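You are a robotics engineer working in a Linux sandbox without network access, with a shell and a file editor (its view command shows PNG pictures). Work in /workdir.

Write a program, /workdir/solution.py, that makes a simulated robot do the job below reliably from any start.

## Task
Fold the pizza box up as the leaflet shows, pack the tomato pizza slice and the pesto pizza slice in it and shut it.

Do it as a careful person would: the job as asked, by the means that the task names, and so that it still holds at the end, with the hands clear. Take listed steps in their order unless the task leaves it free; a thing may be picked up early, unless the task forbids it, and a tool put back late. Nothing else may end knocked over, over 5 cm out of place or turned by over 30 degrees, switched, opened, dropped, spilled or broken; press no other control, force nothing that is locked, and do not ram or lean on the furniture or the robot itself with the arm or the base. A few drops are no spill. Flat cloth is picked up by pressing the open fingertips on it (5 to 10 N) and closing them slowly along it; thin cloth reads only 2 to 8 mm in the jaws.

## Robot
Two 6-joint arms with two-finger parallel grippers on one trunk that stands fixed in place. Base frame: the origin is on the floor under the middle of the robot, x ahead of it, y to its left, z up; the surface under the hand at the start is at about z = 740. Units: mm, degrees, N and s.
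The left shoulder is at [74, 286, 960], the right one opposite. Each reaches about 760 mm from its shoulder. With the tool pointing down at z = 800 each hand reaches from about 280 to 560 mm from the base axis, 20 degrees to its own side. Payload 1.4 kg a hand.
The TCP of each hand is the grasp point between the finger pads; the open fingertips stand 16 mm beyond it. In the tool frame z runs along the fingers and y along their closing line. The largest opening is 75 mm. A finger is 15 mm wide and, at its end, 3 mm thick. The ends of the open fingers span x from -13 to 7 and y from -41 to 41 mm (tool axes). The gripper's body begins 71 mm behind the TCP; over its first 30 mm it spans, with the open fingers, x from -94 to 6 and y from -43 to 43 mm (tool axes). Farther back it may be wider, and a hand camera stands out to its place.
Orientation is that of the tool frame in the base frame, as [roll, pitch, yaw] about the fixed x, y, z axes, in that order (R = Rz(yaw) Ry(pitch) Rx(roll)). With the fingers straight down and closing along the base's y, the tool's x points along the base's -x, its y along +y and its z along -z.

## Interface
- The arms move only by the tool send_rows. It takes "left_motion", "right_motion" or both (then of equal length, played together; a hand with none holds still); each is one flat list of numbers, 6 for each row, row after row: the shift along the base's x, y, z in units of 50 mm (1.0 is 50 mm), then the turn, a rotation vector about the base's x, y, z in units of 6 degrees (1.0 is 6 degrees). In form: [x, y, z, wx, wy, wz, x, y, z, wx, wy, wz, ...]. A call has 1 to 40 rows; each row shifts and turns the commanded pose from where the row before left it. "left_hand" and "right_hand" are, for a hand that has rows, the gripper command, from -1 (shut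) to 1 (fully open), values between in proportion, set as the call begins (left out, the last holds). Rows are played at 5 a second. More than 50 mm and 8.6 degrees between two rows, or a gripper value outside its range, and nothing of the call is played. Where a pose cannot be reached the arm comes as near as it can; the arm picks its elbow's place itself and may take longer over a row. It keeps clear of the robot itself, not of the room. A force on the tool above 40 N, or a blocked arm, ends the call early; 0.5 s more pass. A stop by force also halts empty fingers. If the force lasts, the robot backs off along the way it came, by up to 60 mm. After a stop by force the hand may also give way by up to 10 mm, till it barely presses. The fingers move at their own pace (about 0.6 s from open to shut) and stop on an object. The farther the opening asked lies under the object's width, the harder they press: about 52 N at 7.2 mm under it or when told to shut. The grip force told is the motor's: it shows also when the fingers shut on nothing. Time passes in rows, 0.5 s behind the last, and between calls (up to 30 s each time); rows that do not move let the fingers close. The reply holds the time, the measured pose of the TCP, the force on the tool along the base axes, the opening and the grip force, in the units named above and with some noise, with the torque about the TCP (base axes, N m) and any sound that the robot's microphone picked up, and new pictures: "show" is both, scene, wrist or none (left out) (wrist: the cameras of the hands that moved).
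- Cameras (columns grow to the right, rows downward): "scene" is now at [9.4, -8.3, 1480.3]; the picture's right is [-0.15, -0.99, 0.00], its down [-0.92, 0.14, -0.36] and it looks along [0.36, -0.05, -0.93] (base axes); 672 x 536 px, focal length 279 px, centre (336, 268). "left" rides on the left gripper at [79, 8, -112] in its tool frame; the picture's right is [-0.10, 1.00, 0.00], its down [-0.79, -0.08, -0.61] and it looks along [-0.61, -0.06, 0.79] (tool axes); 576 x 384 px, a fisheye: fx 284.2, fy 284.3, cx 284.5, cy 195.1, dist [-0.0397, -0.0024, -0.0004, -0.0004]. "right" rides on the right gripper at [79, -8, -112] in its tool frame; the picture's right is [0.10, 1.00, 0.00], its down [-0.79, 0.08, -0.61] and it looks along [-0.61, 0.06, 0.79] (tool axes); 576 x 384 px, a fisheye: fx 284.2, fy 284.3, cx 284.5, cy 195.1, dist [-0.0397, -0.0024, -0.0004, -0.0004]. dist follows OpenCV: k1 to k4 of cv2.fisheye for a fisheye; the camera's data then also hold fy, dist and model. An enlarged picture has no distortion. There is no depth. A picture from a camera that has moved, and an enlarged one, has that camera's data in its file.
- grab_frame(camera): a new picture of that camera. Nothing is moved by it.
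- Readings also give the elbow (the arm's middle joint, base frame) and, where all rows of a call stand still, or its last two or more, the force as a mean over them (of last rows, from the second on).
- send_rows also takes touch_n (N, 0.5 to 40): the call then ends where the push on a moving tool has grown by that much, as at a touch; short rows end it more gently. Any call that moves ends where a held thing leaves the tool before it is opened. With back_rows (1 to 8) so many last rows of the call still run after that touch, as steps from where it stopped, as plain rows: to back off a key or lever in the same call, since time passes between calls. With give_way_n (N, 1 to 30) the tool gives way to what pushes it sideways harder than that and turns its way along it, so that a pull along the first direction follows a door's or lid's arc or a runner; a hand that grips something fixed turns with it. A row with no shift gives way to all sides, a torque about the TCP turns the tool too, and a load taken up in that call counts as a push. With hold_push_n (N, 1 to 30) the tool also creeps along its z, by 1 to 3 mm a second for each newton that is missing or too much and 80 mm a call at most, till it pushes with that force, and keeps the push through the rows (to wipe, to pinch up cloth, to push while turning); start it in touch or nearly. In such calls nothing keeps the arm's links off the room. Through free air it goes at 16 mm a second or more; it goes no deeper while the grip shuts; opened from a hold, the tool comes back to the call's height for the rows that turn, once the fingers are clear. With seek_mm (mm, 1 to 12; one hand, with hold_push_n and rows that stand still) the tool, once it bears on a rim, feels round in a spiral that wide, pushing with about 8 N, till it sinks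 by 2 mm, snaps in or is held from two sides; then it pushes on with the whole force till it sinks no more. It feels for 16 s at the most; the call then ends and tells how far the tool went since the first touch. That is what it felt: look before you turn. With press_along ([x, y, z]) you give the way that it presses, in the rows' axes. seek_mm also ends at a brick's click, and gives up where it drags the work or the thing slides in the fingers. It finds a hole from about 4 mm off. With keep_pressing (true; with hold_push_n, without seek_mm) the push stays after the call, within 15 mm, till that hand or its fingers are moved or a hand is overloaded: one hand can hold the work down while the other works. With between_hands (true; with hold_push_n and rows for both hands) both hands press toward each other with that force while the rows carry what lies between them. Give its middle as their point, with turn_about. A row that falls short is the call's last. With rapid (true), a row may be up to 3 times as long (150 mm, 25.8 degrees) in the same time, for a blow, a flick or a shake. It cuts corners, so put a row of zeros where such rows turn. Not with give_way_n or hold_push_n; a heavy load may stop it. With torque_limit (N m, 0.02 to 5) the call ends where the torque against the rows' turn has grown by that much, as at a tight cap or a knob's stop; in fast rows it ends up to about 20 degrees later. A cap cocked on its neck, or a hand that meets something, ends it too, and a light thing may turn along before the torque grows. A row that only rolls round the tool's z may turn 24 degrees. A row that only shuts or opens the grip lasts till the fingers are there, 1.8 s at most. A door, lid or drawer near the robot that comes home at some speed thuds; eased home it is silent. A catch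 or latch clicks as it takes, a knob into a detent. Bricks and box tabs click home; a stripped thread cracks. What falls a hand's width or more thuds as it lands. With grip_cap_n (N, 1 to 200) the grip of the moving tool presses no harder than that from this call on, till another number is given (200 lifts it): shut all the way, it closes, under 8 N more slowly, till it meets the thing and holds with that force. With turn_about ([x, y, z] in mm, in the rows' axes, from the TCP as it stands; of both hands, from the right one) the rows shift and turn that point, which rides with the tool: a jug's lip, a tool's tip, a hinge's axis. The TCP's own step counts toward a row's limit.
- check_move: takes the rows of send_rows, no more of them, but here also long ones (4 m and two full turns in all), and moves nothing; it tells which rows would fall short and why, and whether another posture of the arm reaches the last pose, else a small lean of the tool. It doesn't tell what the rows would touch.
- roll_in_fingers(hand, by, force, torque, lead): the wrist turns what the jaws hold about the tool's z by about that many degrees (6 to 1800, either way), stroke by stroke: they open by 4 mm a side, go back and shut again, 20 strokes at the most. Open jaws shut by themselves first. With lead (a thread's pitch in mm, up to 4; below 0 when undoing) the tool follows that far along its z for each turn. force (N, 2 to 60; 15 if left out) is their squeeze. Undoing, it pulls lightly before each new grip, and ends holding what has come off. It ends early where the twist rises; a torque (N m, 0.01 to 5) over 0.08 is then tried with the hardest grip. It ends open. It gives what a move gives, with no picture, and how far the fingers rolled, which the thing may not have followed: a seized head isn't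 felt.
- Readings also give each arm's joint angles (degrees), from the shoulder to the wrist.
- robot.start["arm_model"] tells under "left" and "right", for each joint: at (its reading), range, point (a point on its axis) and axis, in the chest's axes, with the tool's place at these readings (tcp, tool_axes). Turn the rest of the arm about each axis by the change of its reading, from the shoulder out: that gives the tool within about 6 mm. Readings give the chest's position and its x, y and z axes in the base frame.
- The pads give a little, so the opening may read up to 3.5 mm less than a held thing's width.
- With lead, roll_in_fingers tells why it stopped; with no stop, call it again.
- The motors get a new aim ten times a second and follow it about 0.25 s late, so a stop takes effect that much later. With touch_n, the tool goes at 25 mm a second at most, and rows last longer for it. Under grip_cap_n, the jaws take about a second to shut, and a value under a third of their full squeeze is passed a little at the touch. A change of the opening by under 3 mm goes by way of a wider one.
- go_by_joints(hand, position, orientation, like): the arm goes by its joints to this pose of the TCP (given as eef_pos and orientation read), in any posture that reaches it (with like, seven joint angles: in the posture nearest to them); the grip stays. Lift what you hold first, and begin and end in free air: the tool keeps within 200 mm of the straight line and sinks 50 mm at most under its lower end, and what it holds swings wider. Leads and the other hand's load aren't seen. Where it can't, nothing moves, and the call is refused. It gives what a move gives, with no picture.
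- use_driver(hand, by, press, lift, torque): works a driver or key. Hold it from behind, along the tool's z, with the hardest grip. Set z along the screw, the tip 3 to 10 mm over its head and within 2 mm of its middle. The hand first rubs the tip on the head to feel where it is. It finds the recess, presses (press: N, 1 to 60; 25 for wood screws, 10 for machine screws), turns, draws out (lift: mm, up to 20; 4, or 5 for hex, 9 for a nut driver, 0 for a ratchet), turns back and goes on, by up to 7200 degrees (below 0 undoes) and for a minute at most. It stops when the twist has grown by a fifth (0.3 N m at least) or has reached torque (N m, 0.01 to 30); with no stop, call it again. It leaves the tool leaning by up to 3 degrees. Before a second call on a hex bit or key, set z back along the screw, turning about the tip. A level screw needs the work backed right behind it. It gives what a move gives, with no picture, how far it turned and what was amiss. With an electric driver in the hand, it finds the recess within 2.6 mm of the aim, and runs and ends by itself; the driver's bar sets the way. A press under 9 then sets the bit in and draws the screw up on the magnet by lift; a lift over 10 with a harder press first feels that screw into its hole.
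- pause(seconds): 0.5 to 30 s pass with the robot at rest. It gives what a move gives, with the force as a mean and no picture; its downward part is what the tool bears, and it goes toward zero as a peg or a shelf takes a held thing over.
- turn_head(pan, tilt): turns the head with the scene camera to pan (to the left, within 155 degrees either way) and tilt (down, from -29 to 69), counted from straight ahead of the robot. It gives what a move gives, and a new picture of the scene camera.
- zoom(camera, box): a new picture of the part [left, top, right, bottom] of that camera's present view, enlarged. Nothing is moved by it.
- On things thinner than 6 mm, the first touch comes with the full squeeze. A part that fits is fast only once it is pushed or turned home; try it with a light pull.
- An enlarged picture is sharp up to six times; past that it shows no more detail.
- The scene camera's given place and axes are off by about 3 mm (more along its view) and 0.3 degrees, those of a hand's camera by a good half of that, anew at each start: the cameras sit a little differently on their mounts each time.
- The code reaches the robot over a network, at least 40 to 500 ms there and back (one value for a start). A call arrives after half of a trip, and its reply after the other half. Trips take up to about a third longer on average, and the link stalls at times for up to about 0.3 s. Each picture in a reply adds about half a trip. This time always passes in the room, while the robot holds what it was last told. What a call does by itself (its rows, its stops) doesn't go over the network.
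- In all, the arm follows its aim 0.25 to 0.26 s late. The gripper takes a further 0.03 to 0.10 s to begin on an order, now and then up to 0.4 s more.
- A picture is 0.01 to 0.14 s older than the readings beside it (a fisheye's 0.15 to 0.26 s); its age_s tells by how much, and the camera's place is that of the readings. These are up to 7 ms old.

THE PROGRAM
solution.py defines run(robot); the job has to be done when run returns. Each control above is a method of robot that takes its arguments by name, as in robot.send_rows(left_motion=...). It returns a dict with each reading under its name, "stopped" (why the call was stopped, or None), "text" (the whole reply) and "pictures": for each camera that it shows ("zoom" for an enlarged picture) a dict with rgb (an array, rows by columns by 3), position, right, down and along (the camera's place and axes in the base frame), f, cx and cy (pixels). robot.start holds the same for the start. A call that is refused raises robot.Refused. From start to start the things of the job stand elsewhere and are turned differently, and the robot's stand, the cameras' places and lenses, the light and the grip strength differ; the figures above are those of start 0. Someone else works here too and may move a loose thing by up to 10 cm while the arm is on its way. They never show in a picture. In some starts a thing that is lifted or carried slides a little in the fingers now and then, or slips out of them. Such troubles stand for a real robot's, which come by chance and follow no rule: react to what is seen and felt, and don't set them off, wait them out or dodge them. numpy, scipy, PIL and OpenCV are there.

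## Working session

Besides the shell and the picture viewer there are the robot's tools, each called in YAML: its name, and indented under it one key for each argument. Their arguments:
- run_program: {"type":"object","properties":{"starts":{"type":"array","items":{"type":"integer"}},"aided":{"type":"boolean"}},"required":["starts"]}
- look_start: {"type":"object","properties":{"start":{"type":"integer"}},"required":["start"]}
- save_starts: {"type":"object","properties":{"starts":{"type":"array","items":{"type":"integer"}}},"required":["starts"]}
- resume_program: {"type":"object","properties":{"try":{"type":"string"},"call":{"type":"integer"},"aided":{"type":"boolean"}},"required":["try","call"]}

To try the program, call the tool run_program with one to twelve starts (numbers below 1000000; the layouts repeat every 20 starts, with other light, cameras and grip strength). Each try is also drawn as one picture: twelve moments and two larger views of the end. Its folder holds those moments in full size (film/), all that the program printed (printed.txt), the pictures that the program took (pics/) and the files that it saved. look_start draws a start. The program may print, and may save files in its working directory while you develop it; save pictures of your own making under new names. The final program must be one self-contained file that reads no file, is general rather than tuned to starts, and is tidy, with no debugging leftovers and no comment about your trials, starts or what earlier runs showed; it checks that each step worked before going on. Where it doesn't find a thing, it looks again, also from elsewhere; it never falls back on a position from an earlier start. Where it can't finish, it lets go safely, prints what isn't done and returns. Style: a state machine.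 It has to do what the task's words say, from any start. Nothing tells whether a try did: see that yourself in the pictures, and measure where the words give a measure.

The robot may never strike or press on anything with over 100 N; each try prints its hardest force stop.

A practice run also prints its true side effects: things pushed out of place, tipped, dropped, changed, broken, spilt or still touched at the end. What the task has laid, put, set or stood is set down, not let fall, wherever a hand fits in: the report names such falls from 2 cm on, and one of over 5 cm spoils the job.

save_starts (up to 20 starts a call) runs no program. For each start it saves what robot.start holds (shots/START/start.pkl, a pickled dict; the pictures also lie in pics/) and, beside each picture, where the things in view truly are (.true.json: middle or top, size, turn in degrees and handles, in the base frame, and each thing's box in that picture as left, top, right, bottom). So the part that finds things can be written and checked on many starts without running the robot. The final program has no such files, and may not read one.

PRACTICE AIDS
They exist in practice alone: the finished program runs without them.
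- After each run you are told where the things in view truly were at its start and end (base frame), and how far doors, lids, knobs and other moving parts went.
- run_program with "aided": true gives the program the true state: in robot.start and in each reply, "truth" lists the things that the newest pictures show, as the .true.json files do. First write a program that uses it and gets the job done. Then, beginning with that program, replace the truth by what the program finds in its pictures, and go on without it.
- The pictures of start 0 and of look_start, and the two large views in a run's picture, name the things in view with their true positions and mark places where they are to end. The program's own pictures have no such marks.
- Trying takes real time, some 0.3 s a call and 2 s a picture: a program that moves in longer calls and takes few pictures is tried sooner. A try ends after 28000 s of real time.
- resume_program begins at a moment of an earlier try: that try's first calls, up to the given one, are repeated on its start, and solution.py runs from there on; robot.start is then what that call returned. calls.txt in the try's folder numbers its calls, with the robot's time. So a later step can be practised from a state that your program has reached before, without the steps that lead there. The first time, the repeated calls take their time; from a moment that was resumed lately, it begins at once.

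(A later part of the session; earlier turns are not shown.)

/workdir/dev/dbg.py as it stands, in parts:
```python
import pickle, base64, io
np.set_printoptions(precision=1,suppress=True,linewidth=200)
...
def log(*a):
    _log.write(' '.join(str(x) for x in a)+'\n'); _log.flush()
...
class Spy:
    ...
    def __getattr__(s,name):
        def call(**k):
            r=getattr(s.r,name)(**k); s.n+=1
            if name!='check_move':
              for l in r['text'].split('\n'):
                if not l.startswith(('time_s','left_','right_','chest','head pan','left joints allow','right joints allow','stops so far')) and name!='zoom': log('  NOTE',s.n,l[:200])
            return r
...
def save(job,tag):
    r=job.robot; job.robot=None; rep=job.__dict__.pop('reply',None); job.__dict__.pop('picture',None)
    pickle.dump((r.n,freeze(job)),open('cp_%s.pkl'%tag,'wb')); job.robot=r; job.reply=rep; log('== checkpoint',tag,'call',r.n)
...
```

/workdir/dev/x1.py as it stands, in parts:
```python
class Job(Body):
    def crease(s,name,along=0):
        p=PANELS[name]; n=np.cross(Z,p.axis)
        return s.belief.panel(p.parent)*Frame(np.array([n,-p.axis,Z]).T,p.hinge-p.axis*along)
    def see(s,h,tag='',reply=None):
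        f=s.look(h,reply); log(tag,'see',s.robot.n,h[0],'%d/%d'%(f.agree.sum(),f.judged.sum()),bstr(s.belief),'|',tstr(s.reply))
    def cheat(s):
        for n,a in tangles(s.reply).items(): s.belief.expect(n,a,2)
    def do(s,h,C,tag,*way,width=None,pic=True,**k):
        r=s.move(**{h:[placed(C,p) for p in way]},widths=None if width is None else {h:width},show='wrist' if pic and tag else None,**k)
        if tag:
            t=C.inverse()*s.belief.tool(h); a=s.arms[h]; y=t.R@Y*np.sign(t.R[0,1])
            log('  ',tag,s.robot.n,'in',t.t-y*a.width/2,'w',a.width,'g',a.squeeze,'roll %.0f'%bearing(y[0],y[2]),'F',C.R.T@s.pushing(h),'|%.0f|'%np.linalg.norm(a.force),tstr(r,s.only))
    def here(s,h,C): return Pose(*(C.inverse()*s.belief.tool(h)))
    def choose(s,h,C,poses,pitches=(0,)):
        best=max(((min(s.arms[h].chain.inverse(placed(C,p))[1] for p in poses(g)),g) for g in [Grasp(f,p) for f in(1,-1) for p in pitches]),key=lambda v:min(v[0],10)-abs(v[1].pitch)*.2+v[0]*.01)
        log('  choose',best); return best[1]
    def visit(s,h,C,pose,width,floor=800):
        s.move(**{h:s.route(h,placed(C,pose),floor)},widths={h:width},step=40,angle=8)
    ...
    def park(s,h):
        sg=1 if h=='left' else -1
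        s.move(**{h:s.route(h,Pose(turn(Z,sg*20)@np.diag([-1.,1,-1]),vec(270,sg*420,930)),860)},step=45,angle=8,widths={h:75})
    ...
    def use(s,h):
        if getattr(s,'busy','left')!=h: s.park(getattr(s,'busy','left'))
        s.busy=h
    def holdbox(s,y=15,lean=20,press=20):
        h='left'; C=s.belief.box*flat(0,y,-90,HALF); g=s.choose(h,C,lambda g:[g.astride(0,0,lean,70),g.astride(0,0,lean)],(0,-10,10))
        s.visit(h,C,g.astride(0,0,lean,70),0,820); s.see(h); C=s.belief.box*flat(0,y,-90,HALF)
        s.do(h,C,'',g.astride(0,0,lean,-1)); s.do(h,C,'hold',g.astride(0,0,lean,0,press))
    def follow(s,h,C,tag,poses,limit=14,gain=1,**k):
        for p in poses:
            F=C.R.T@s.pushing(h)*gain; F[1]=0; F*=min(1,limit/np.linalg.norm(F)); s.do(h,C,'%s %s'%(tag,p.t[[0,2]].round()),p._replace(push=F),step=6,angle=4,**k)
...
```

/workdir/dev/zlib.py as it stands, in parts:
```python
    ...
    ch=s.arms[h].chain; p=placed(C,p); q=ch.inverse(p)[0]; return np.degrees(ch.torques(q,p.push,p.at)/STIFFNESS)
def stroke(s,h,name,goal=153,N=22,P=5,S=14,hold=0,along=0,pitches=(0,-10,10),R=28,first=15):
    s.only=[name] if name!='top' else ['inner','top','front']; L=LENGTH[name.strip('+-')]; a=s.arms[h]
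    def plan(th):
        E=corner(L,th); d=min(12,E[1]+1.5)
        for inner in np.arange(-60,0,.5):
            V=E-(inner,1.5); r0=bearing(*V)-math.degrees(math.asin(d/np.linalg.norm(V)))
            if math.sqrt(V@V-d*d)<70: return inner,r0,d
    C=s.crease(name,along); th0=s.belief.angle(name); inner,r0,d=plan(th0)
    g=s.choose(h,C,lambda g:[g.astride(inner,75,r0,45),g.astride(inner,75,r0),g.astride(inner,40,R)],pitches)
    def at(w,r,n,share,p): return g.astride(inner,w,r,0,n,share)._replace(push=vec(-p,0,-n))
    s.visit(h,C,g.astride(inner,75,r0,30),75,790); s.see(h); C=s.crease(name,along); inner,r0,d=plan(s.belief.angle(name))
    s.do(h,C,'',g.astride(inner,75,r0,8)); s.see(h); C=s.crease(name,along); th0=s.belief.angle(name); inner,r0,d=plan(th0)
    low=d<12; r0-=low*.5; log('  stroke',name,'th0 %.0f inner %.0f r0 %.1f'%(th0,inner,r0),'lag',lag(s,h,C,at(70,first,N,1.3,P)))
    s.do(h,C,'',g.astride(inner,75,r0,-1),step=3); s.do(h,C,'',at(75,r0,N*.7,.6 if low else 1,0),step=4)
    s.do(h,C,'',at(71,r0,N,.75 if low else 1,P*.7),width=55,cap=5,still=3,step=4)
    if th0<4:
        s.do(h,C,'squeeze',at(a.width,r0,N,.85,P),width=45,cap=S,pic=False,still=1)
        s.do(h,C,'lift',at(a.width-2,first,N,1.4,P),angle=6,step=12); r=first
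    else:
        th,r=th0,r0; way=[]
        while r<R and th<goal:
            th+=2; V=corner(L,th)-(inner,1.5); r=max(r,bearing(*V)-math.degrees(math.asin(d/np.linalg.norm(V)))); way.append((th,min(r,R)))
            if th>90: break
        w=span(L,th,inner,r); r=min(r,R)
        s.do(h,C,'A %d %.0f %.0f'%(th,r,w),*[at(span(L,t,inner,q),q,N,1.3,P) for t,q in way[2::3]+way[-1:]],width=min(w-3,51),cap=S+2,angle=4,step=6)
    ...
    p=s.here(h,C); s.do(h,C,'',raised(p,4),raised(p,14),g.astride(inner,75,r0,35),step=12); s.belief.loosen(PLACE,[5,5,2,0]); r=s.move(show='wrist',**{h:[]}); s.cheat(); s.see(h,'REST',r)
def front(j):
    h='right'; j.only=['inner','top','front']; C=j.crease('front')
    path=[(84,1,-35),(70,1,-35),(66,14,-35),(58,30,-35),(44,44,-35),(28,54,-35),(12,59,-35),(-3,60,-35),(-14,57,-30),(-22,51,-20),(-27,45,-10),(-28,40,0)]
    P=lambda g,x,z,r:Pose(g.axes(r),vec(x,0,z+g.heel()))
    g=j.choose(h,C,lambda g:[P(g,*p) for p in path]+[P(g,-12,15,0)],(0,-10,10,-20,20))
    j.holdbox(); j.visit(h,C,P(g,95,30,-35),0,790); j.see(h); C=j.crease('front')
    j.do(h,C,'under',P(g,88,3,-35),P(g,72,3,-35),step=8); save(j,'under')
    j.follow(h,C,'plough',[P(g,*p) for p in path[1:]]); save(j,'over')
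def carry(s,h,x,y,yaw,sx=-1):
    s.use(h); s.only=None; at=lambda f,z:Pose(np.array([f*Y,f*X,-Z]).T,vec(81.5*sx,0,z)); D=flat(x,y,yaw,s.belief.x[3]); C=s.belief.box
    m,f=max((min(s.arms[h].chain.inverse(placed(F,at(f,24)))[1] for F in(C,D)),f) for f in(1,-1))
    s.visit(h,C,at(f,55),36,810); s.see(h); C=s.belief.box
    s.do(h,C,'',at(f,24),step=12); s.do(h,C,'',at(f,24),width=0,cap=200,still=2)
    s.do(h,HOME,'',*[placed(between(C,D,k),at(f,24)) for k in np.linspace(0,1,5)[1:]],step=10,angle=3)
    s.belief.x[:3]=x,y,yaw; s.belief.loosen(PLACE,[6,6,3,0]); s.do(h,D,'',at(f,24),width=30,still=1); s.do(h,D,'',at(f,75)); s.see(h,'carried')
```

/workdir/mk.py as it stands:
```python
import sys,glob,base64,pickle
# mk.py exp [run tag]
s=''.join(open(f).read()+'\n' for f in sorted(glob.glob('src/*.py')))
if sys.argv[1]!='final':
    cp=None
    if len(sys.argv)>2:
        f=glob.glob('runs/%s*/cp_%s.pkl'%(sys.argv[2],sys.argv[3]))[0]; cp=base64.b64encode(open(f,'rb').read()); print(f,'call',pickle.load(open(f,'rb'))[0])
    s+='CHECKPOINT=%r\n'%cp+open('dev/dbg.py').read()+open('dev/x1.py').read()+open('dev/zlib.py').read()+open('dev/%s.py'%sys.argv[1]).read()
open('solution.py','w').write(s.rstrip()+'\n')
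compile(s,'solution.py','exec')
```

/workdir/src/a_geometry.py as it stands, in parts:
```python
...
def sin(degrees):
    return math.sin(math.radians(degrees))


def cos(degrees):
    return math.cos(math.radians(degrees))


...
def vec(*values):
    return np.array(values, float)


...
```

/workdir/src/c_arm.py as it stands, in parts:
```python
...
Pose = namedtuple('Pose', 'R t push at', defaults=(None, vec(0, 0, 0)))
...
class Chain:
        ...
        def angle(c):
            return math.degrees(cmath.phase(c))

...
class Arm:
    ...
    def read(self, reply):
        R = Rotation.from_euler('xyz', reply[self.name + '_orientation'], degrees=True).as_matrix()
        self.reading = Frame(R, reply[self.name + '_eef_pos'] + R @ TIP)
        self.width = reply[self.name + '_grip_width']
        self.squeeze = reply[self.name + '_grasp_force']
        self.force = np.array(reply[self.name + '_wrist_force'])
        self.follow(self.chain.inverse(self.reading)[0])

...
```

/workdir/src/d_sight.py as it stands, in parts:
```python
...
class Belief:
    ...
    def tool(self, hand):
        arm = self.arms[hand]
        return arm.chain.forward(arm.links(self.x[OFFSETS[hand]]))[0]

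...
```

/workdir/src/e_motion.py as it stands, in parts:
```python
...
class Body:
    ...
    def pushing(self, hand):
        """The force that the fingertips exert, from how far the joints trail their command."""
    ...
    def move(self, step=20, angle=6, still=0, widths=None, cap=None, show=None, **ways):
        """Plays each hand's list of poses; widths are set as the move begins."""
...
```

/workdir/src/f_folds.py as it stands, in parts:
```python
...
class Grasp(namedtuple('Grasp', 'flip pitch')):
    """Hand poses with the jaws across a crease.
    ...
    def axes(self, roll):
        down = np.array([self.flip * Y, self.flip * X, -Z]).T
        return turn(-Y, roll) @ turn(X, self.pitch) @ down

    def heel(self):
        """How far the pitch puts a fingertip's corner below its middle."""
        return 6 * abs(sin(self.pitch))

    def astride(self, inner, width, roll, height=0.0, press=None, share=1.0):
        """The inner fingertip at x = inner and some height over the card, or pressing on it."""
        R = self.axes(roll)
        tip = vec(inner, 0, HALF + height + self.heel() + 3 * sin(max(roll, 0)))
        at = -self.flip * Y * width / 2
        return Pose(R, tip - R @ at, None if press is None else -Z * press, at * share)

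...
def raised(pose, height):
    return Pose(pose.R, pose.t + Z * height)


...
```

resume_program:
  try: "044_start6"
  call: 118
  aided: true

```text
start 6: the program ran to its end; ended at 836 s after 130 calls; force stops 0; side effects: pizza is still touched; picture: runs/047_start6/film.png
truly, at the start (base frame, mm): pizza box middle [356.0, 120.0, 741.0], turned 1.0 degrees; tomato pizza slice middle [458.0, -245.0, 763.0], turned -113.0 degrees; pizza box inside top [356.0, 122.0, 743.0], turned 1.0 degrees; pesto pizza slice middle [547.0, -290.0, 763.0], turned -120.0 degrees; pizza box lid flap middle [352.0, 421.0, 741.0], turned to 0.0 degrees (shut 90.0, open 0.0); pizza box lid middle [353.0, 326.0, 741.0], turned to 0.0 degrees (shut 90.0, open 0.0); pizza box right lid wing middle [444.0, 330.0, 741.0], turned to 0.0 degrees (shut 90.0, open 0.0); pizza box left lid wing middle [262.0, 327.0, 741.0], turned to 0.0 degrees (shut 90.0, open 0.0); slim beaker middle [400.0, -790.0, 796.0], turned -90.0 degrees; pizza box back wall middle [354.0, 226.0, 741.0], turned to -0.0 degrees (shut 90.0, open 0.0); pizza box right back ear middle [454.0, 226.0, 741.0], turned to 0.0 degrees (shut 90.0, open 0.0); beaker ring middle [256.0, -839.0, 748.0], turned -82.0 degrees; pizza box left back ear middle [255.0, 223.0, 741.0], turned to 0.0 degrees (shut 90.0, open 0.0); spacer tube middle [430.0, -900.0, 790.0], turned -90.0 degrees; leaflet middle [656.0, 231.0, 873.0], turned -80.0 degrees; serving board middle [502.0, -267.0, 746.0], turned -116.0 degrees
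truly, at the end (base frame, mm): pizza box middle [347.0, 101.0, 741.0], turned -5.0 degrees; tomato pizza slice middle [458.0, -245.0, 763.0], turned -113.0 degrees; pizza box inside top [347.0, 103.0, 743.0], turned -5.0 degrees; pesto pizza slice middle [547.0, -290.0, 763.0], turned -120.0 degrees; pizza box right front ear middle [398.0, 11.0, 760.0], turned to 85.6 degrees (shut 90.0, open 0.0); pizza box front wall middle [338.0, -4.0, 741.0], turned to -0.0 degrees (shut 90.0, open 0.0); pizza box left front ear middle [281.0, 23.0, 760.0], turned to 88.9 degrees (shut 90.0, open 0.0); pizza box left side middle [265.0, 108.0, 760.0], turned to 88.8 degrees (shut 90.0, open 0.0); pizza box left back ear middle [294.0, 190.0, 760.0], turned to 88.4 degrees (shut 90.0, open 0.0); pizza box back wall middle [356.0, 206.0, 741.0], turned to 0.1 degrees (shut 90.0, open 0.0); pizza box wall top middle [336.0, -26.0, 742.0], turned to 2.8 degrees (shut 90.0, open 0.0); pizza box right back ear middle [415.0, 179.0, 760.0], turned to 89.1 degrees (shut 90.0, open 0.0); pizza box right side middle [429.0, 94.0, 760.0], turned to 88.8 degrees (shut 90.0, open 0.0); pizza box inner wall middle [334.0, -47.0, 743.0], turned to -0.1 degrees (shut 90.0, open 0.0); pizza box lid middle [365.0, 306.0, 742.0], turned to -0.1 degrees (shut 90.0, open 0.0); pizza box left lid wing middle [275.0, 316.0, 742.0], turned to 0.0 degrees (shut 90.0, open 0.0)
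truly, parts that move: pizza box lid flap turns from 90 (shut) to 0 (open) degrees: 0 at the start, 0 to 0 on the way, 0 at the end; pizza box lid turns from 90 (shut) to 0 (open) degrees: 0 at the start, -0.3 to 0.1 on the way, -0.1 at the end; pizza box right lid wing turns from 90 (shut) to 0 (open) degrees: 0 at the start, 0 to 0.1 on the way, 0.1 at the end; pizza box left lid wing turns from 90 (shut) to 0 (open) degrees: 0 at the start, 0 to 0 on the way, 0 at the end; pizza box back wall turns from 90 (shut) to 0 (open) degrees: -0 at the start, -1 to 0.6 on the way, 0.1 at the end; pizza box right back ear turns from 90 (shut) to 0 (open) degrees: 0 at the start, -38.1 to 149.5 on the way, 89.1 at the end; pizza box left back ear turns from 90 (shut) to 0 (open) degrees: 0 at the start, -37.3 to 148.4 on the way, 88.4 at the end; pizza box right side turns from 90 (shut) to 0 (open) degrees: 0 at the start, 0 to 148.5 on the way, 88.8 at the end
```

```bash
cd /workdir; sh L | cut -c1-190 | grep -v '^ see\|turn\|back \|pinch\|clear'
```

```text
=== runs/047_start6
  choose (np.float64(16.75270802390918), Grasp(flip=-1, pitch=0))
  stroke side- th0 85 inner -57 r0 19.6 lag [ -0.7   4.2   1.1 -11.1  -0.3  -2.5]
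   A 90 21 66 126 in [-56.7  -2.6  -3.9] w 51.1 g 0.1 roll 19 F [ -2.    1.  -14.9] |17| T(374,108,0,0,0) side-=116
   B 132 28 43 127 in [-57.9  -5.   -5.4] w 40.8 g 0.0 roll 27 F [ -4.7   1.  -15.6] |19| T(374,108,0,0,0) side-=135
   B 148 23 35 128 in [-58.6  -4.6  -2.6] w 34.0 g 4.9 roll 24 F [ -4.5   0.2 -18.5] |17| T(375,108,0,0,0) side-=142
REST see 133 l 130/140 B(379,107,-0.8) be-=-18 fe-=-17 side+=84 side-=91 | T(376,108,0,0,0) be-=-18 fe-=-18 side+=82 side-=89
  choose (56.708295656364825, Grasp(flip=1, pitch=0))
  stroke side+ th0 82 inner -55 r0 19.4 lag [ 0.5  6.   3.8  4.1 -6.6  2.3]
   A 91 22 64 141 in [-65.9   3.7  -4.5] w 50.9 g 0.1 roll 18 F [ -0.7   0.3 -16.7] |22| T(377,108,0,0,0) side+=118
   B 127 25 45 142 in [-67.6   2.5  -4.7] w 42.5 g 0.1 roll 22 F [ -3.1  -0.  -17. ] |19| T(377,108,0,0,0) side+=135
   B 140 25 38 143 in [-65.7   1.9  -4.7] w 37.4 g 4.4 roll 22 F [ -3.7  -0.1 -16.6] |19| T(376,108,0,0,0) side+=140
   B 151 23 32 144 in [-60.7   0.7  -1.9] w 31.1 g 4.3 roll 22 F [ -4.4  -0.2 -17.4] |19| T(375,108,0,0,0) side+=144
REST see 149 l 129/155 B(373,106,-0.2) be+=-18 be-=-18 fe+=-18 fe-=-18 side+=90 side-=89 | T(372,108,0,0,0) be+=-18 be-=-18 fe+=-18 fe-=-18 side+=89 side-=88
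== checkpoint sides call 149
after see 161 l 229/292 B(370,104,-1.0) be+=-18 be-=89 fe+=-19 fe-=-17 side+=90 side-=89 | T(371,106,1,-1,0) be+=-18 be-=89 fe+=-18 fe-=-18 side+=89 side-=89
after see 172 l 200/214 B(375,105,-0.3) be+=89 be-=89 fe+=-19 fe-=-17 side+=90 side-=89 | T(377,106,0,1,0) be+=90 be-=89 fe+=-18 side+=89 side-=89
front ear- [(20, 'left', -1), (-39, 'right', -1), (-99, 'right', 1), (-99, 'left', 1)]
after see 183 l 233/241 B(377,102,0.5) be+=89 be-=89 fe+=-18 fe-=89 side+=90 side-=88 | T(377,108,1,1,0) be+=89 be-=89 fe+=-18 fe-=89 side+=89 side-=88
carried see 191 l 147/166 B(333,95,0.1) be+=90 be-=89 fe+=-18 fe-=90 side+=90 side-=92 | T(333,98,0,1,0) be+=89 be-=89 fe+=-18 fe-=89 side+=89 side-=89
front ear+ [(18, 'right', 1), (-28, 'left', 1), (-99, 'right', -1), (-99, 'left', -1)]
after see 203 r 139/146 B(342,100,-4.4) be+=89 be-=89 fe+=86 fe-=89 side+=91 side-=89 wing+=-2 | T(347,99,1,-5,0) be+=89 be-=89 fe+=86 fe-=89 side+=89 side-=89
== checkpoint ears call 203
  choose (25.190809235102492, Grasp(flip=-1, pitch=0))
  stroke top th0 0 inner -30 r0 -3.0 lag [-1.   6.4  3.8  1.8  7.7 -2.7]
   squeeze 212 in [-31.3   1.4  -3.8] w 66.0 g 10.2 roll -3 F [ -2.4  -0.4 -19. ] |22| T(347,99,1,-5,0) fe+=86 fe-=89
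   lift 213 in [-28.5   0.   -2.2] w 45.4 g 0.0 roll 13 F [ -1.4  -0.8 -18.1] |21| T(347,98,1,-5,0) fe+=86 fe-=89
REST see 217 l 144/174 B(348,99,-4.8) be+=89 be-=88 fe+=86 fe-=89 side+=90 side-=90 | T(347,100,1,-5,0) be+=89 be-=88 fe+=86 fe-=89 side+=89 side-=89
  choose (22.531661059041117, Grasp(flip=-1, pitch=0))
  stroke top th0 0 inner -30 r0 -3.0 lag [-0.8  5.3  3.1  1.3  6.2 -2.1]
   squeeze 225 in [-29.6   1.   -3.2] w 68.1 g 8.7 roll -3 F [ -2.1  -0.3 -15.1] |18| T(347,98,1,-5,0) fe+=86 fe-=89
   lift 226 in [-26.3  -0.   -2.4] w 47.1 g 0.0 roll 14 F [ -1.3  -0.7 -13.6] |16| T(347,99,1,-5,0) fe+=86 fe-=89 top=2
REST see 230 l 143/157 B(351,101,-4.7) be+=89 be-=88 fe+=86 fe-=89 side+=90 side-=90 top=2 | T(347,101,1,-5,0) be+=89 be-=88 fe+=86 fe-=89 side+=89 side-=89 top=2
== checkpoint stroked call 230
  choose (21.837290375198226, Grasp(flip=-1, pitch=0))
  choose (np.float64(49.50239857132141), Grasp(flip=-1, pitch=0))
   hold 234 in [-5.3 -4.  -2.7] w 0.0 g 41.2 roll 19 F [  0.2  -0.1 -19.4] |19| T(347,101,0,-5,0) fe+=86 fe-=89 top=2
   under 237 in [77.8 -2.1  0.1] w 0.0 g 39.6 roll -34 F [-2.9 -0.1 -2.5] |4| T(347,101,0,-5,0) fe+=86 fe-=89 top=2
== checkpoint under call 237
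   plough [70.  1.] 238 in [77.6 -2.3  0.1] w 0.0 g 39.1 roll -34 F [-5.1  0.1 -4. ] |6| T(347,101,0,-5,0) fe+=86 fe-=89 top=2
   plough [66. 14.] 239 in [72.8 -6.7  1.3] w 0.0 g 40.0 roll -33 F [-4.3 -0.2 -0.3] |6| T(347,101,0,-5,0) fe+=86 fe-=89 top=2
   plough [58. 30.] 240 in [47.2  4.1 35.5] w 0.0 g 40.5 roll -38 F [ 0.2 -0.2  1.3] |2| T(347,101,0,-5,0) fe+=86 fe-=89 top=3
   plough [44. 44.] 241 in [44.8 -0.2 44. ] w 0.0 g 39.9 roll -36 F [0.4 0.  0.4] |2| T(347,101,0,-5,0) fe+=86 fe-=89 top=3
   plough [28. 54.] 242 in [31.5 -1.2 51.2] w 0.0 g 39.5 roll -35 F [ 0.9 -0.2  0.6] |1| T(347,101,0,-5,0) fe+=86 fe-=89 top=3
   plough [12. 59.] 243 in [16.4 -0.1 59.1] w 0.0 g 39.5 roll -35 F [ 0.2 -0.1  0. ] |1| T(347,101,0,-5,0) fe+=86 fe-=89 top=3
   plough [-3. 60.] 244 in [ 0.1 -0.  61.6] w 0.0 g 39.7 roll -35 F [-0.  -0.  -0.1] |1| T(347,101,0,-5,0) fe+=86 fe-=89 top=3
   plough [-14.  57.] 245 in [-11.9   0.5  59.4] w 0.0 g 39.5 roll -31 F [ 0.2 -0.1 -0.2] |2| T(347,101,0,-5,0) fe+=86 fe-=89 top=3
   plough [-22.  51.] 246 in [-18.4   0.7  52. ] w 0.0 g 39.3 roll -20 F [-0.2  0.  -1. ] |2| T(347,101,0,-5,0) fe+=86 fe-=89 top=3
   plough [-27.  45.] 247 in [-24.1   0.4  44.3] w 0.0 g 39.4 roll -10 F [-0. -0. -0.] |3| T(347,101,0,-5,0) fe+=86 fe-=89 top=3
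   plough [-28.  40.] 248 in [-26.6   1.5  42.5] w 0.0 g 39.3 roll -1 F [ 0.2 -0.1  0.2] |3| T(347,101,0,-5,0) fe+=86 fe-=89 top=3
== checkpoint over call 248
== checkpoint end call 248
```

```bash
cd /workdir; python3 - <<'E'
s=open('dev/dbg.py').read()
s=s.replace("import pickle, base64, io","import pickle, base64, io, time\nT0=time.time(); CALLS=open('calltimes.txt','w')")
s=s.replace("            r=getattr(s.r,name)(**k); s.n+=1\n","            t=time.time(); r=getattr(s.r,name)(**k); s.n+=1; CALLS.write('%d %s at %.1f took %.1f sim %.1f pics %d\\n'%(s.n,name,t-T0,time.time()-t,r.get('time_s',0),len(r.get('pictures') or {}))); CALLS.flush()\n")
open('dev/dbg.py','w').write(s)
s=open('dev/zlib.py').read()
s=s.replace("def at(w,r,n,share,p): return g.astride(inner,w,r,0,n,share)._replace(push=vec(-p,0,-n))","trim=np.zeros(3)\n    def at(w,r,n,share,p): return g.astride(inner,w,r,0,n,share)._replace(push=vec(-p,0,-n)+trim*min(1,n/N))")
s=s.replace("    if th0<4:\n        s.do(h,C,'squeeze',at(a.width,r0,N,.85,P),width=45,cap=S,pic=False,still=1)","    trim+=np.clip((vec(-P*.7,0,-N)-C.R.T@s.pushing(h))*(1,0,1),-5,5); log('   trim',trim)\n    if th0<4:\n        s.do(h,C,'set',at(a.width,r0,N,.85,P),pic=False,step=3)\n        s.do(h,C,'squeeze',at(a.width,r0,N,.85,P),width=L+4,cap=S,pic=False,still=1)")
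s=s[:s.index('def front')]+s[s.index('def carry'):]+'''
def front(j):
    h='right'; j.only=['inner','top','front']; C=j.crease('front')
    path=[(70,1,-35,0),(64,14,-35,0),(56,30,-35,0),(44,44,-35,0),(28,54,-35,36),(12,59,-35,36),(-3,60,-35,36),(-14,57,-30,36),(-22,51,-20,36),(-26,44,-10,36),(-27,35,0,36),(-26,26,0,36),(-24,18,0,36)]
    P=lambda g,x,z,r,w:Pose(g.axes(r),vec(x+w/2*cos(r),0,z+g.heel()+w/2*sin(r)))
    g=j.choose(h,C,lambda g:[P(g,*p) for p in path],(0,-10,10,-20,20))
    j.holdbox(y=35); j.visit(h,C,P(g,95,30,-35,0),0,790); j.see(h); C=j.crease('front')
    j.do(h,C,'under',P(g,88,2,-35,0),P(g,72,1,-35,0),step=8); save(j,'under')
    for p in path: j.follow(h,C,'plough',[P(g,*p)],width=p[3])
    save(j,'over')
    for w in (24,14,0): j.do(h,C,'squeeze',P(g,4-max(w,10),17,0,max(w,10))._replace(push=-Z*6),width=w,cap=200,still=2,step=4)
    j.do(h,C,'open',j.here(h,C),width=30); j.do(h,C,'clear',raised(j.here(h,C),60)); p=j.belief.tool('left'); j.move(left=[raised(p,4),raised(p,70)],step=12); j.cheat(); j.see(h,'after')
'''
open('dev/zlib.py','w').write(s)
E
cat > dev/z4.py <<'E'
def main(j):
    j.use('left')
    for i in range(5):
        if j.belief.angle('top')+j.belief.angle('inner')>12: break
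        stroke(j,'left','top',N=27 if j.belief.angle('top')<4 else 20,P=5,S=14.5)
    save(j,'stroked'); front(j)
E
python3 mk.py z4 047 ears
```

```text
runs/047_start6/cp_ears.pkl call 203
```

resume_program:
  try: "047_start6"
  call: 203
  aided: true

```text
start 6: the program ran to its end; ended at 899 s after 68 calls; force stops 0; side effects: none; picture: runs/048_start6/film.png
truly, at the start (base frame, mm): pizza box middle [356.0, 120.0, 741.0], turned 1.0 degrees; tomato pizza slice middle [458.0, -245.0, 763.0], turned -113.0 degrees; pizza box inside top [356.0, 122.0, 743.0], turned 1.0 degrees; pesto pizza slice middle [547.0, -290.0, 763.0], turned -120.0 degrees; pizza box lid flap middle [352.0, 421.0, 741.0], turned to 0.0 degrees (shut 90.0, open 0.0); pizza box lid middle [353.0, 326.0, 741.0], turned to 0.0 degrees (shut 90.0, open 0.0); pizza box right lid wing middle [444.0, 330.0, 741.0], turned to 0.0 degrees (shut 90.0, open 0.0); pizza box left lid wing middle [262.0, 327.0, 741.0], turned to 0.0 degrees (shut 90.0, open 0.0); slim beaker middle [400.0, -790.0, 796.0], turned -90.0 degrees; pizza box back wall middle [354.0, 226.0, 741.0], turned to -0.0 degrees (shut 90.0, open 0.0); pizza box right back ear middle [454.0, 226.0, 741.0], turned to 0.0 degrees (shut 90.0, open 0.0); beaker ring middle [256.0, -839.0, 748.0], turned -82.0 degrees; pizza box left back ear middle [255.0, 223.0, 741.0], turned to 0.0 degrees (shut 90.0, open 0.0); spacer tube middle [430.0, -900.0, 790.0], turned -90.0 degrees; leaflet middle [656.0, 231.0, 873.0], turned -80.0 degrees; serving board middle [502.0, -267.0, 746.0], turned -116.0 degrees
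truly, at the end (base frame, mm): pizza box middle [346.0, 102.0, 741.0], turned -5.0 degrees; tomato pizza slice middle [458.0, -245.0, 763.0], turned -113.0 degrees; pizza box inside top [346.0, 103.0, 743.0], turned -5.0 degrees; pesto pizza slice middle [547.0, -290.0, 763.0], turned -120.0 degrees; pizza box inner wall middle [337.0, 7.0, 790.0], turned to 32.8 degrees (shut 90.0, open 0.0); pizza box wall top middle [336.0, -7.0, 774.0], turned to 52.2 degrees (shut 90.0, open 0.0); pizza box front wall middle [337.0, 4.0, 756.0], turned to 51.8 degrees (shut 90.0, open 0.0); pizza box left back ear middle [294.0, 191.0, 760.0], turned to 88.5 degrees (shut 90.0, open 0.0); pizza box right front ear middle [397.0, 12.0, 760.0], turned to 85.9 degrees (shut 90.0, open 0.0); pizza box left front ear middle [280.0, 24.0, 760.0], turned to 89.2 degrees (shut 90.0, open 0.0); pizza box right back ear middle [414.0, 179.0, 760.0], turned to 89.2 degrees (shut 90.0, open 0.0); pizza box back wall middle [356.0, 206.0, 742.0], turned to 0.2 degrees (shut 90.0, open 0.0); pizza box left side middle [265.0, 109.0, 760.0], turned to 88.9 degrees (shut 90.0, open 0.0); pizza box right side middle [428.0, 94.0, 760.0], turned to 89.0 degrees (shut 90.0, open 0.0); pizza box lid middle [365.0, 306.0, 742.0], turned to -0.2 degrees (shut 90.0, open 0.0); pizza box left lid wing middle [275.0, 317.0, 742.0], turned to 0.0 degrees (shut 90.0, open 0.0)
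truly, parts that move: pizza box lid flap turns from 90 (shut) to 0 (open) degrees: 0 at the start, 0 to 0 on the way, 0 at the end; pizza box lid turns from 90 (shut) to 0 (open) degrees: 0 at the start, -0.4 to 0.1 on the way, -0.2 at the end; pizza box right lid wing turns from 90 (shut) to 0 (open) degrees: 0 at the start, 0 to 0.1 on the way, 0.1 at the end; pizza box left lid wing turns from 90 (shut) to 0 (open) degrees: 0 at the start, 0 to 0 on the way, 0 at the end; pizza box back wall turns from 90 (shut) to 0 (open) degrees: -0 at the start, -1 to 0.6 on the way, 0.2 at the end; pizza box right back ear turns from 90 (shut) to 0 (open) degrees: 0 at the start, -38.1 to 149.5 on the way, 89.2 at the end; pizza box left back ear turns from 90 (shut) to 0 (open) degrees: 0 at the start, -37.3 to 148.4 on the way, 88.5 at the end; pizza box right side turns from 90 (shut) to 0 (open) degrees: 82.6 at the start, 82.5 to 148.5 on the way, 89 at the end
```

```bash
cd /workdir; sh L | cut -c1-190 | grep -v '^ see'; awk 'NR%3==1' runs/048*/calltimes.txt
```

```text
=== runs/048_start6
  choose (25.190809235102492, Grasp(flip=-1, pitch=0))
  stroke top th0 1 inner -30 r0 -3.0 lag [-1.   7.8  4.5  1.1  8.5 -3. ]
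   trim [-2.9  0.  -2.3]
   set 212 in [-37.5   1.1  -5.5] w 69.0 g 7.6 roll -4 F [ -4.4  -0.5 -25.8] |30| T(347,98,1,-5,0) fe+=86 fe-=89
   squeeze 213 in [-37.    1.3  -4.8] w 68.9 g 15.3 roll -4 F [ -4.4  -0.5 -25.5] |30| T(347,98,1,-5,0) fe+=86 fe-=89
   lift 214 in [-36.7  -3.9  -5.4] w 66.3 g 10.7 roll 13 F [ -3.4  -0.4 -24. ] |29| T(347,98,1,-5,0) fe+=86 fe-=89 inner=15 top=17
REST see 218 l 169/207 B(349,99,-5.0) be+=89 be-=89 fe+=86 fe-=89 side+=89 side-=91 top=2 | T(347,99,1,-5,0) be+=89 be-=89 fe+=86 fe-=89 side+=89 side-=89 top=2
  choose (22.270605038150478, Grasp(flip=-1, pitch=0))
  stroke top th0 2 inner -30 r0 -3.0 lag [-1.1  7.8  4.5  1.   8.5 -3. ]
   trim [-2.5  0.  -3.6]
   set 226 in [-36.   -2.   -6.3] w 70.2 g 4.9 roll -3 F [ -4.1  -0.3 -26.6] |30| T(347,97,1,-5,0) fe+=86 fe-=89 top=2
   squeeze 227 in [-35.2  -1.7  -5.3] w 69.8 g 13.3 roll -3 F [ -4.1  -0.3 -26.9] |29| T(347,97,1,-5,0) fe+=86 fe-=89 top=2
   lift 228 in [-34.4  -7.3  -7.8] w 66.4 g 13.6 roll 14 F [ -3.9  -0.3 -23.8] |28| T(347,97,1,-5,0) fe+=86 fe-=89 inner=15 top=19
REST see 232 l 144/182 B(350,99,-4.9) be+=89 be-=88 fe+=86 fe-=89 side+=90 side-=91 top=4 | T(347,98,1,-5,0) be+=89 be-=88 fe+=86 fe-=89 side+=89 side-=89 top=3
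  choose (21.92482702308308, Grasp(flip=-1, pitch=0))
  stroke top th0 5 inner -30 r0 -3.0 lag [-1.1  7.8  4.5  1.1  8.5 -3. ]
   trim [-2.5  0.  -3.5]
   A 58 28 60 240 in [-42.7  -7.2  -8.7] w 60.2 g 10.6 roll 26 F [ -5.6  -0.6 -25.1] |28| T(347,98,1,-5,0) fe+=86 fe-=89 inner=43 top=21
REST see 244 l 157/179 B(350,102,-5.0) be+=89 be-=88 fe+=86 fe-=89 inner=17 side+=90 side-=90 top=9 | T(347,101,1,-5,0) be+=89 be-=88 fe+=86 fe-=89 inner=16 side+=89 side-=89 top=9
== checkpoint stroked call 244
  choose (28.256511386124675, Grasp(flip=-1, pitch=0))
  choose (np.float64(48.68880484223391), Grasp(flip=-1, pitch=0))
   hold 248 in [-6.2 -5.2 -2.3] w 0.1 g 37.6 roll 19 F [  0.8  -0.5 -20.8] |21| T(347,101,0,-5,0) fe+=86 fe-=89 top=9
   under 251 in [72.3 -0.1  0.2] w 0.0 g 39.9 roll -35 F [-1.1  0.1 -1.6] |2| T(347,101,0,-5,0) fe+=86 fe-=89 inner=16 top=9
== checkpoint under call 251
   plough [70.  1.] 252 in [71.8 -0.2 -0.2] w 0.0 g 40.2 roll -35 F [-0.3  0.1 -0.3] |1| T(347,101,0,-5,0) fe+=86 fe-=89 inner=16 top=9
   plough [64. 14.] 253 in [68.6 -0.3  8.1] w 0.0 g 39.6 roll -35 F [ 0.3 -0.3  1. ] |2| T(347,101,0,-5,0) front=4 fe+=86 fe-=89 inner=20 top=12
   plough [56. 30.] 254 in [62.9 -0.9 23.4] w 0.0 g 40.4 roll -34 F [-0.1 -0.2  2.3] |2| T(347,101,0,-5,0) front=11 fe+=86 fe-=89 inner=25 top=16
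   plough [44. 44.] 255 in [50.2 -0.1 39. ] w 0.0 g 39.9 roll -34 F [-1.4 -0.2  1.9] |3| T(347,101,0,-5,0) front=21 fe+=86 fe-=89 inner=28 top=19
   plough [43. 44.] 256 in [30.6 -0.7 54.5] w 35.7 g 0.1 roll -35 F [-3.3  0.2  0.4] |2| T(347,101,0,-5,0) front=42 fe+=86 fe-=89 inner=31 top=21
   plough [27. 49.] 257 in [ 9.4  0.6 63.8] w 35.7 g 0.0 roll -36 F [-2.3  0.2  0.2] |3| T(347,101,0,-5,0) front=67 fe+=87 fe-=89 inner=28 top=18
   plough [12. 50.] 258 in [-3.1  0.1 63.7] w 35.8 g 0.0 roll -36 F [-2.2  0.2 -0.6] |3| T(347,101,0,-5,0) front=78 fe+=88 fe-=89 inner=28 top=18
   plough [ 2. 48.] 259 in [-14.9  -0.4  61.4] w 35.8 g 0.1 roll -32 F [-1.1  0.  -1.1] |5| T(347,101,0,-5,0) front=89 fe+=89 fe-=89 inner=28 top=18
   plough [-5. 45.] 260 in [-20.3  -0.3  56.3] w 35.8 g 0.0 roll -21 F [-1.3  0.1 -3. ] |4| T(347,101,0,-5,0) front=91 fe+=90 fe-=90 inner=34 top=24
   plough [-8. 41.] 261 in [-24.6  -0.4  49.6] w 35.8 g 0.0 roll -11 F [-1.4  0.3 -4.7] |5| T(347,101,0,-5,0) front=91 fe+=90 fe-=90 inner=41 top=33
   plough [-9. 35.] 262 in [-27.7  -0.3  36.8] w 35.8 g 0.0 roll -1 F [-0.8  0.4 -4.8] |7| T(347,101,0,-5,0) front=91 fe+=90 fe-=90 inner=41 top=58
   plough [-8. 26.] 263 in [-26.4  -0.5  27.1] w 35.7 g 0.1 roll -0 F [-0.7  0.3 -6.2] |5| T(347,101,0,-5,0) front=91 fe+=90 fe-=90 inner=40 top=72
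   plough [-6. 18.] 264 in [-27.3   0.   16.1] w 35.7 g 0.3 roll -1 F [-0.1  0.3 -6.2] |4| T(347,101,0,-5,0) front=91 fe+=90 fe-=90 inner=38 top=90
== checkpoint over call 264
   squeeze 265 in [-21.2  -0.4  17.3] w 24.6 g 3.6 roll -0 F [ 0.2  0.2 -6.3] |5| T(347,101,0,-5,0) front=89 fe+=89 fe-=90 inner=43 top=98
   squeeze 266 in [-13.8  -1.6  14.9] w 17.2 g 25.1 roll -0 F [ 0.2  0.1 -6.1] |5| T(347,101,0,-5,0) front=89 fe+=90 fe-=90 inner=60 top=96
   squeeze 267 in [-13.9  -1.4  16. ] w 16.1 g 54.3 roll -0 F [ 0.3  0.2 -6.3] |7| T(347,101,0,-5,0) front=90 fe+=90 fe-=90 inner=68 top=89
   open 268 in [-22.7  -0.2  15.4] w 27.0 g 1.8 roll -1 F [-0.2 -0.3 -1.8] |2| T(347,101,0,-5,0) front=89 fe+=89 fe-=89 inner=52 top=88
   clear 269 in [-25.5  -1.   74.9] w 29.4 g 0.0 roll -1 F [-0.1 -0.2  0.8] |2| T(347,101,0,-5,0) front=52 fe+=86 fe-=89 inner=33 top=52
after see 271 r 173/204 B(346,102,-5.9) be+=89 be-=89 front=52 fe+=86 fe-=89 inner=33 side+=90 side-=90 top=53 | T(346,102,0,-5,0) be+=89 be-=88 front=52 fe+=86 fe-=89 inner=33 side+=89 side
== checkpoint end call 271
204 send_rows at 194.2 took 2.2 sim 757.5 pics 0
207 send_rows at 200.5 took 0.6 sim 765.3 pics 0
210 send_rows at 203.5 took 2.3 sim 771.2 pics 0
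213 send_rows at 211.3 took 4.6 sim 783.6 pics 0
216 send_rows at 220.7 took 2.0 sim 790.6 pics 0
219 send_rows at 225.4 took 0.7 sim 795.6 pics 0
222 send_rows at 228.2 took 1.2 sim 799.0 pics 1
225 send_rows at 232.7 took 3.2 sim 807.7 pics 0
228 send_rows at 242.7 took 2.7 sim 818.5 pics 1
231 send_rows at 249.0 took 1.6 sim 825.9 pics 0
234 send_rows at 253.7 took 1.3 sim 829.6 pics 1
237 send_rows at 257.4 took 1.3 sim 833.5 pics 0
240 send_rows at 263.8 took 5.2 sim 845.2 pics 1
243 send_rows at 273.4 took 1.7 sim 853.5 pics 0
246 send_rows at 277.6 took 1.2 sim 858.2 pics 1
249 send_rows at 281.6 took 3.0 sim 865.4 pics 0
252 send_rows at 289.5 took 1.6 sim 870.0 pics 1
255 send_rows at 295.4 took 2.7 sim 874.9 pics 1
258 send_rows at 302.6 took 2.0 sim 879.0 pics 1
261 send_rows at 308.9 took 2.2 sim 883.2 pics 1
264 send_rows at 315.4 took 2.1 sim 887.5 pics 1
267 send_rows at 322.3 took 2.4 sim 892.0 pics 1
270 send_rows at 329.6 took 1.7 sim 897.9 pics 0
```

```bash
cd /workdir; ls runs/048*/pics | grep png | tail -9; cat mont.py; python3 mont.py /tmp/m.png 2 1.3 $(ls runs/048*/pics/*right.png | tail -6 | head -4)
```

```text
303_right.png
304_right.png
305_right.png
306_right.png
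307_right.png
308_right.png
309_right.png
311_right.png
313_right.png
import sys
from PIL import Image, ImageDraw
def mont(files,out,cols=2,scale=1.0,label=True):
    ims=[Image.open(f).convert('RGB') for f in files]
    w=max(i.width for i in ims);h=max(i.height for i in ims)
    w=int(w*scale);h=int(h*scale)
    rows=(len(ims)+cols-1)//cols
    W=Image.new('RGB',(w*cols,h*rows))
    for j,im in enumerate(ims):
        im=im.resize((int(im.width*scale),int(im.height*scale)),Image.LANCZOS)
        if label:
            d=ImageDraw.Draw(im); d.rectangle([0,0,150,12],fill=(0,0,0)); d.text((2,0),files[j].split('/')[-1],fill=(255,255,0))
        W.paste(im,((j%cols)*w,(j//cols)*h))
    W.save(out)
if __name__=='__main__':
    mont(sys.argv[4:],sys.argv[1],int(sys.argv[2]),float(sys.argv[3]))
```

View /tmp/m.png

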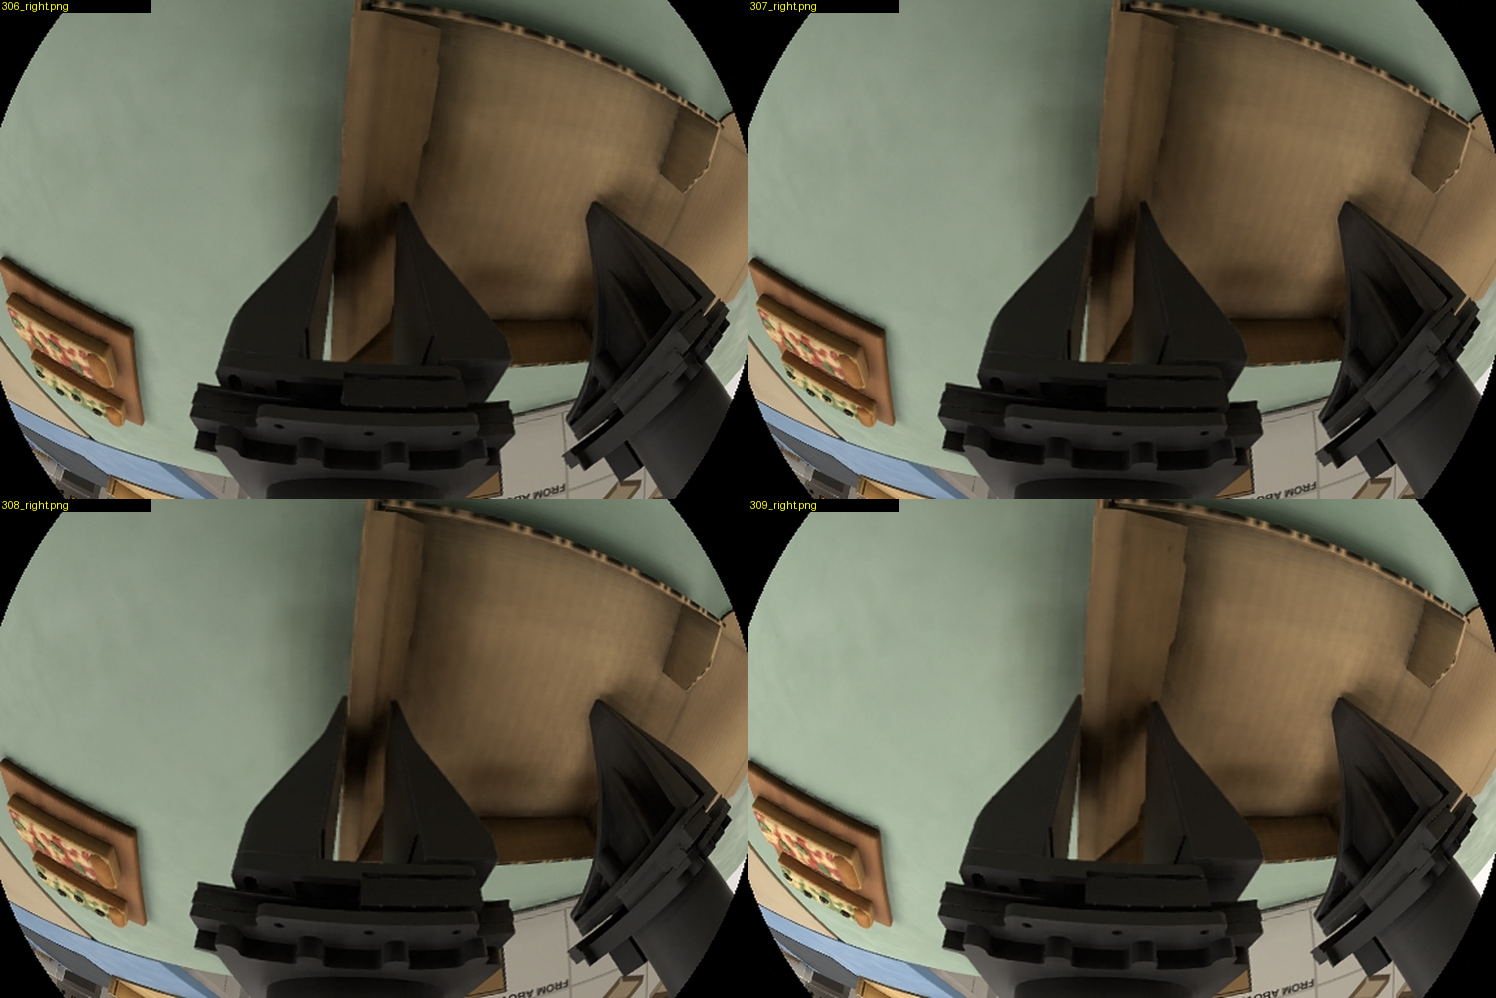

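```bash
cd /workdir; sed -i 's/first=15)/first=22)/' dev/zlib.py; cat >> dev/zlib.py <<'E'
def fold(j,h,name,goal,rest,hold=20):
    for i in range(7):
        th=j.belief.angle(name)
        if th>rest: return
        stroke(j,h,name,goal=goal,N=27 if th<4 else 20,P=5,S=14.5,hold=hold if th>20 else 0,R=26)
E
cat > dev/z5.py <<'E'
def main(j):
    h='right'; j.only=['inner','top','front']; C=j.crease('front'); g=Grasp(-1,0)
    P=lambda g,x,z,r,w:Pose(g.axes(r),vec(x+w/2*cos(r),0,z+g.heel()+w/2*sin(r)))
    j.do(h,C,'down',P(g,-27,10,0,36)._replace(push=-Z*4),P(g,-27,1.5,0,36)._replace(push=-Z*7),step=4)
    for w in (24,0): j.do(h,C,'squeeze',P(g,2-max(w,10),1.5,0,max(w,10))._replace(push=-Z*6),width=w,cap=200,still=2,step=4)
    j.do(h,C,'open',j.here(h,C),width=30); j.do(h,C,'clear',raised(j.here(h,C),60)); p=j.belief.tool('left'); j.move(left=[raised(p,4),raised(p,70)],step=12); j.cheat(); j.see(h,'after')
    save(j,'locked')
    if j.belief.angle('front')<80: return
    j.park('right')
    fold(j,'left','wing-',153,86); save(j,'w1'); fold(j,'left','wing+',153,86); save(j,'w2'); fold(j,'left','flap',110,50,0)
E
python3 mk.py z5 048 over
```

```text
runs/048_start6/cp_over.pkl call 264
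```

resume_program:
  try: "048_start6"
  call: 264
  aided: true

```text
start 6: the program ran to its end; ended at 900 s after 7 calls; force stops 0; side effects: pizza front is still touched; pizza inner is still touched; picture: runs/049_start6/film.png
truly, at the start (base frame, mm): pizza box middle [356.0, 120.0, 741.0], turned 1.0 degrees; tomato pizza slice middle [458.0, -245.0, 763.0], turned -113.0 degrees; pizza box inside top [356.0, 122.0, 743.0], turned 1.0 degrees; pesto pizza slice middle [547.0, -290.0, 763.0], turned -120.0 degrees; pizza box lid flap middle [352.0, 421.0, 741.0], turned to 0.0 degrees (shut 90.0, open 0.0); pizza box lid middle [353.0, 326.0, 741.0], turned to 0.0 degrees (shut 90.0, open 0.0); pizza box right lid wing middle [444.0, 330.0, 741.0], turned to 0.0 degrees (shut 90.0, open 0.0); pizza box left lid wing middle [262.0, 327.0, 741.0], turned to 0.0 degrees (shut 90.0, open 0.0); slim beaker middle [400.0, -790.0, 796.0], turned -90.0 degrees; pizza box back wall middle [354.0, 226.0, 741.0], turned to -0.0 degrees (shut 90.0, open 0.0); pizza box right back ear middle [454.0, 226.0, 741.0], turned to 0.0 degrees (shut 90.0, open 0.0); beaker ring middle [256.0, -839.0, 748.0], turned -82.0 degrees; pizza box left back ear middle [255.0, 223.0, 741.0], turned to 0.0 degrees (shut 90.0, open 0.0); spacer tube middle [430.0, -900.0, 790.0], turned -90.0 degrees; leaflet middle [656.0, 231.0, 873.0], turned -80.0 degrees; serving board middle [502.0, -267.0, 746.0], turned -116.0 degrees
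truly, at the end (base frame, mm): pizza box middle [340.0, 95.0, 770.0], turned -5.0 degrees; tomato pizza slice middle [458.0, -245.0, 763.0], turned -113.0 degrees; pizza box inside top [340.0, 97.0, 772.0], turned -5.0 degrees; pesto pizza slice middle [547.0, -290.0, 763.0], turned -120.0 degrees; pizza box inner wall middle [334.0, 28.0, 811.0], turned to 89.5 degrees (shut 90.0, open 0.0); pizza box front wall middle [333.0, 10.0, 802.0], turned to 81.8 degrees (shut 90.0, open 0.0); pizza box wall top middle [333.0, 13.0, 823.0], turned to 49.0 degrees (shut 90.0, open 0.0); pizza box right front ear middle [392.0, 10.0, 801.0], turned to 88.8 degrees (shut 90.0, open 0.0); pizza box left front ear middle [274.0, 21.0, 803.0], turned to 88.8 degrees (shut 90.0, open 0.0); pizza box left back ear middle [288.0, 186.0, 777.0], turned to 88.5 degrees (shut 90.0, open 0.0); pizza box right back ear middle [409.0, 175.0, 775.0], turned to 89.2 degrees (shut 90.0, open 0.0); pizza box back wall middle [350.0, 199.0, 755.0], turned to 2.8 degrees (shut 90.0, open 0.0); pizza box left side middle [259.0, 106.0, 790.0], turned to 89.0 degrees (shut 90.0, open 0.0); pizza box right side middle [422.0, 90.0, 788.0], turned to 89.1 degrees (shut 90.0, open 0.0); pizza box lid middle [359.0, 298.0, 748.0], turned to 3.0 degrees (shut 90.0, open 0.0); pizza box left lid wing middle [269.0, 309.0, 749.0], turned to 0.0 degrees (shut 90.0, open 0.0)
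truly, parts that move: pizza box lid flap turns from 90 (shut) to 0 (open) degrees: 0 at the start, 0 to 0 on the way, 0 at the end; pizza box lid turns from 90 (shut) to 0 (open) degrees: 0 at the start, -0.2 to 3.1 on the way, 3 at the end; pizza box right lid wing turns from 90 (shut) to 0 (open) degrees: 0 at the start, 0 to 0.1 on the way, 0.1 at the end; pizza box left lid wing turns from 90 (shut) to 0 (open) degrees: 0 at the start, 0 to 0 on the way, 0 at the end; pizza box back wall turns from 90 (shut) to 0 (open) degrees: -0 at the start, -0.6 to 9.5 on the way, 2.8 at the end; pizza box right back ear turns from 90 (shut) to 0 (open) degrees: 0 at the start, 0 to 89.3 on the way, 89.2 at the end; pizza box left back ear turns from 90 (shut) to 0 (open) degrees: 0 at the start, 0 to 88.6 on the way, 88.5 at the end; pizza box right front ear turns from 90 (shut) to 0 (open) degrees: 86 at the start, 85.7 to 90.1 on the way, 88.8 at the end
```

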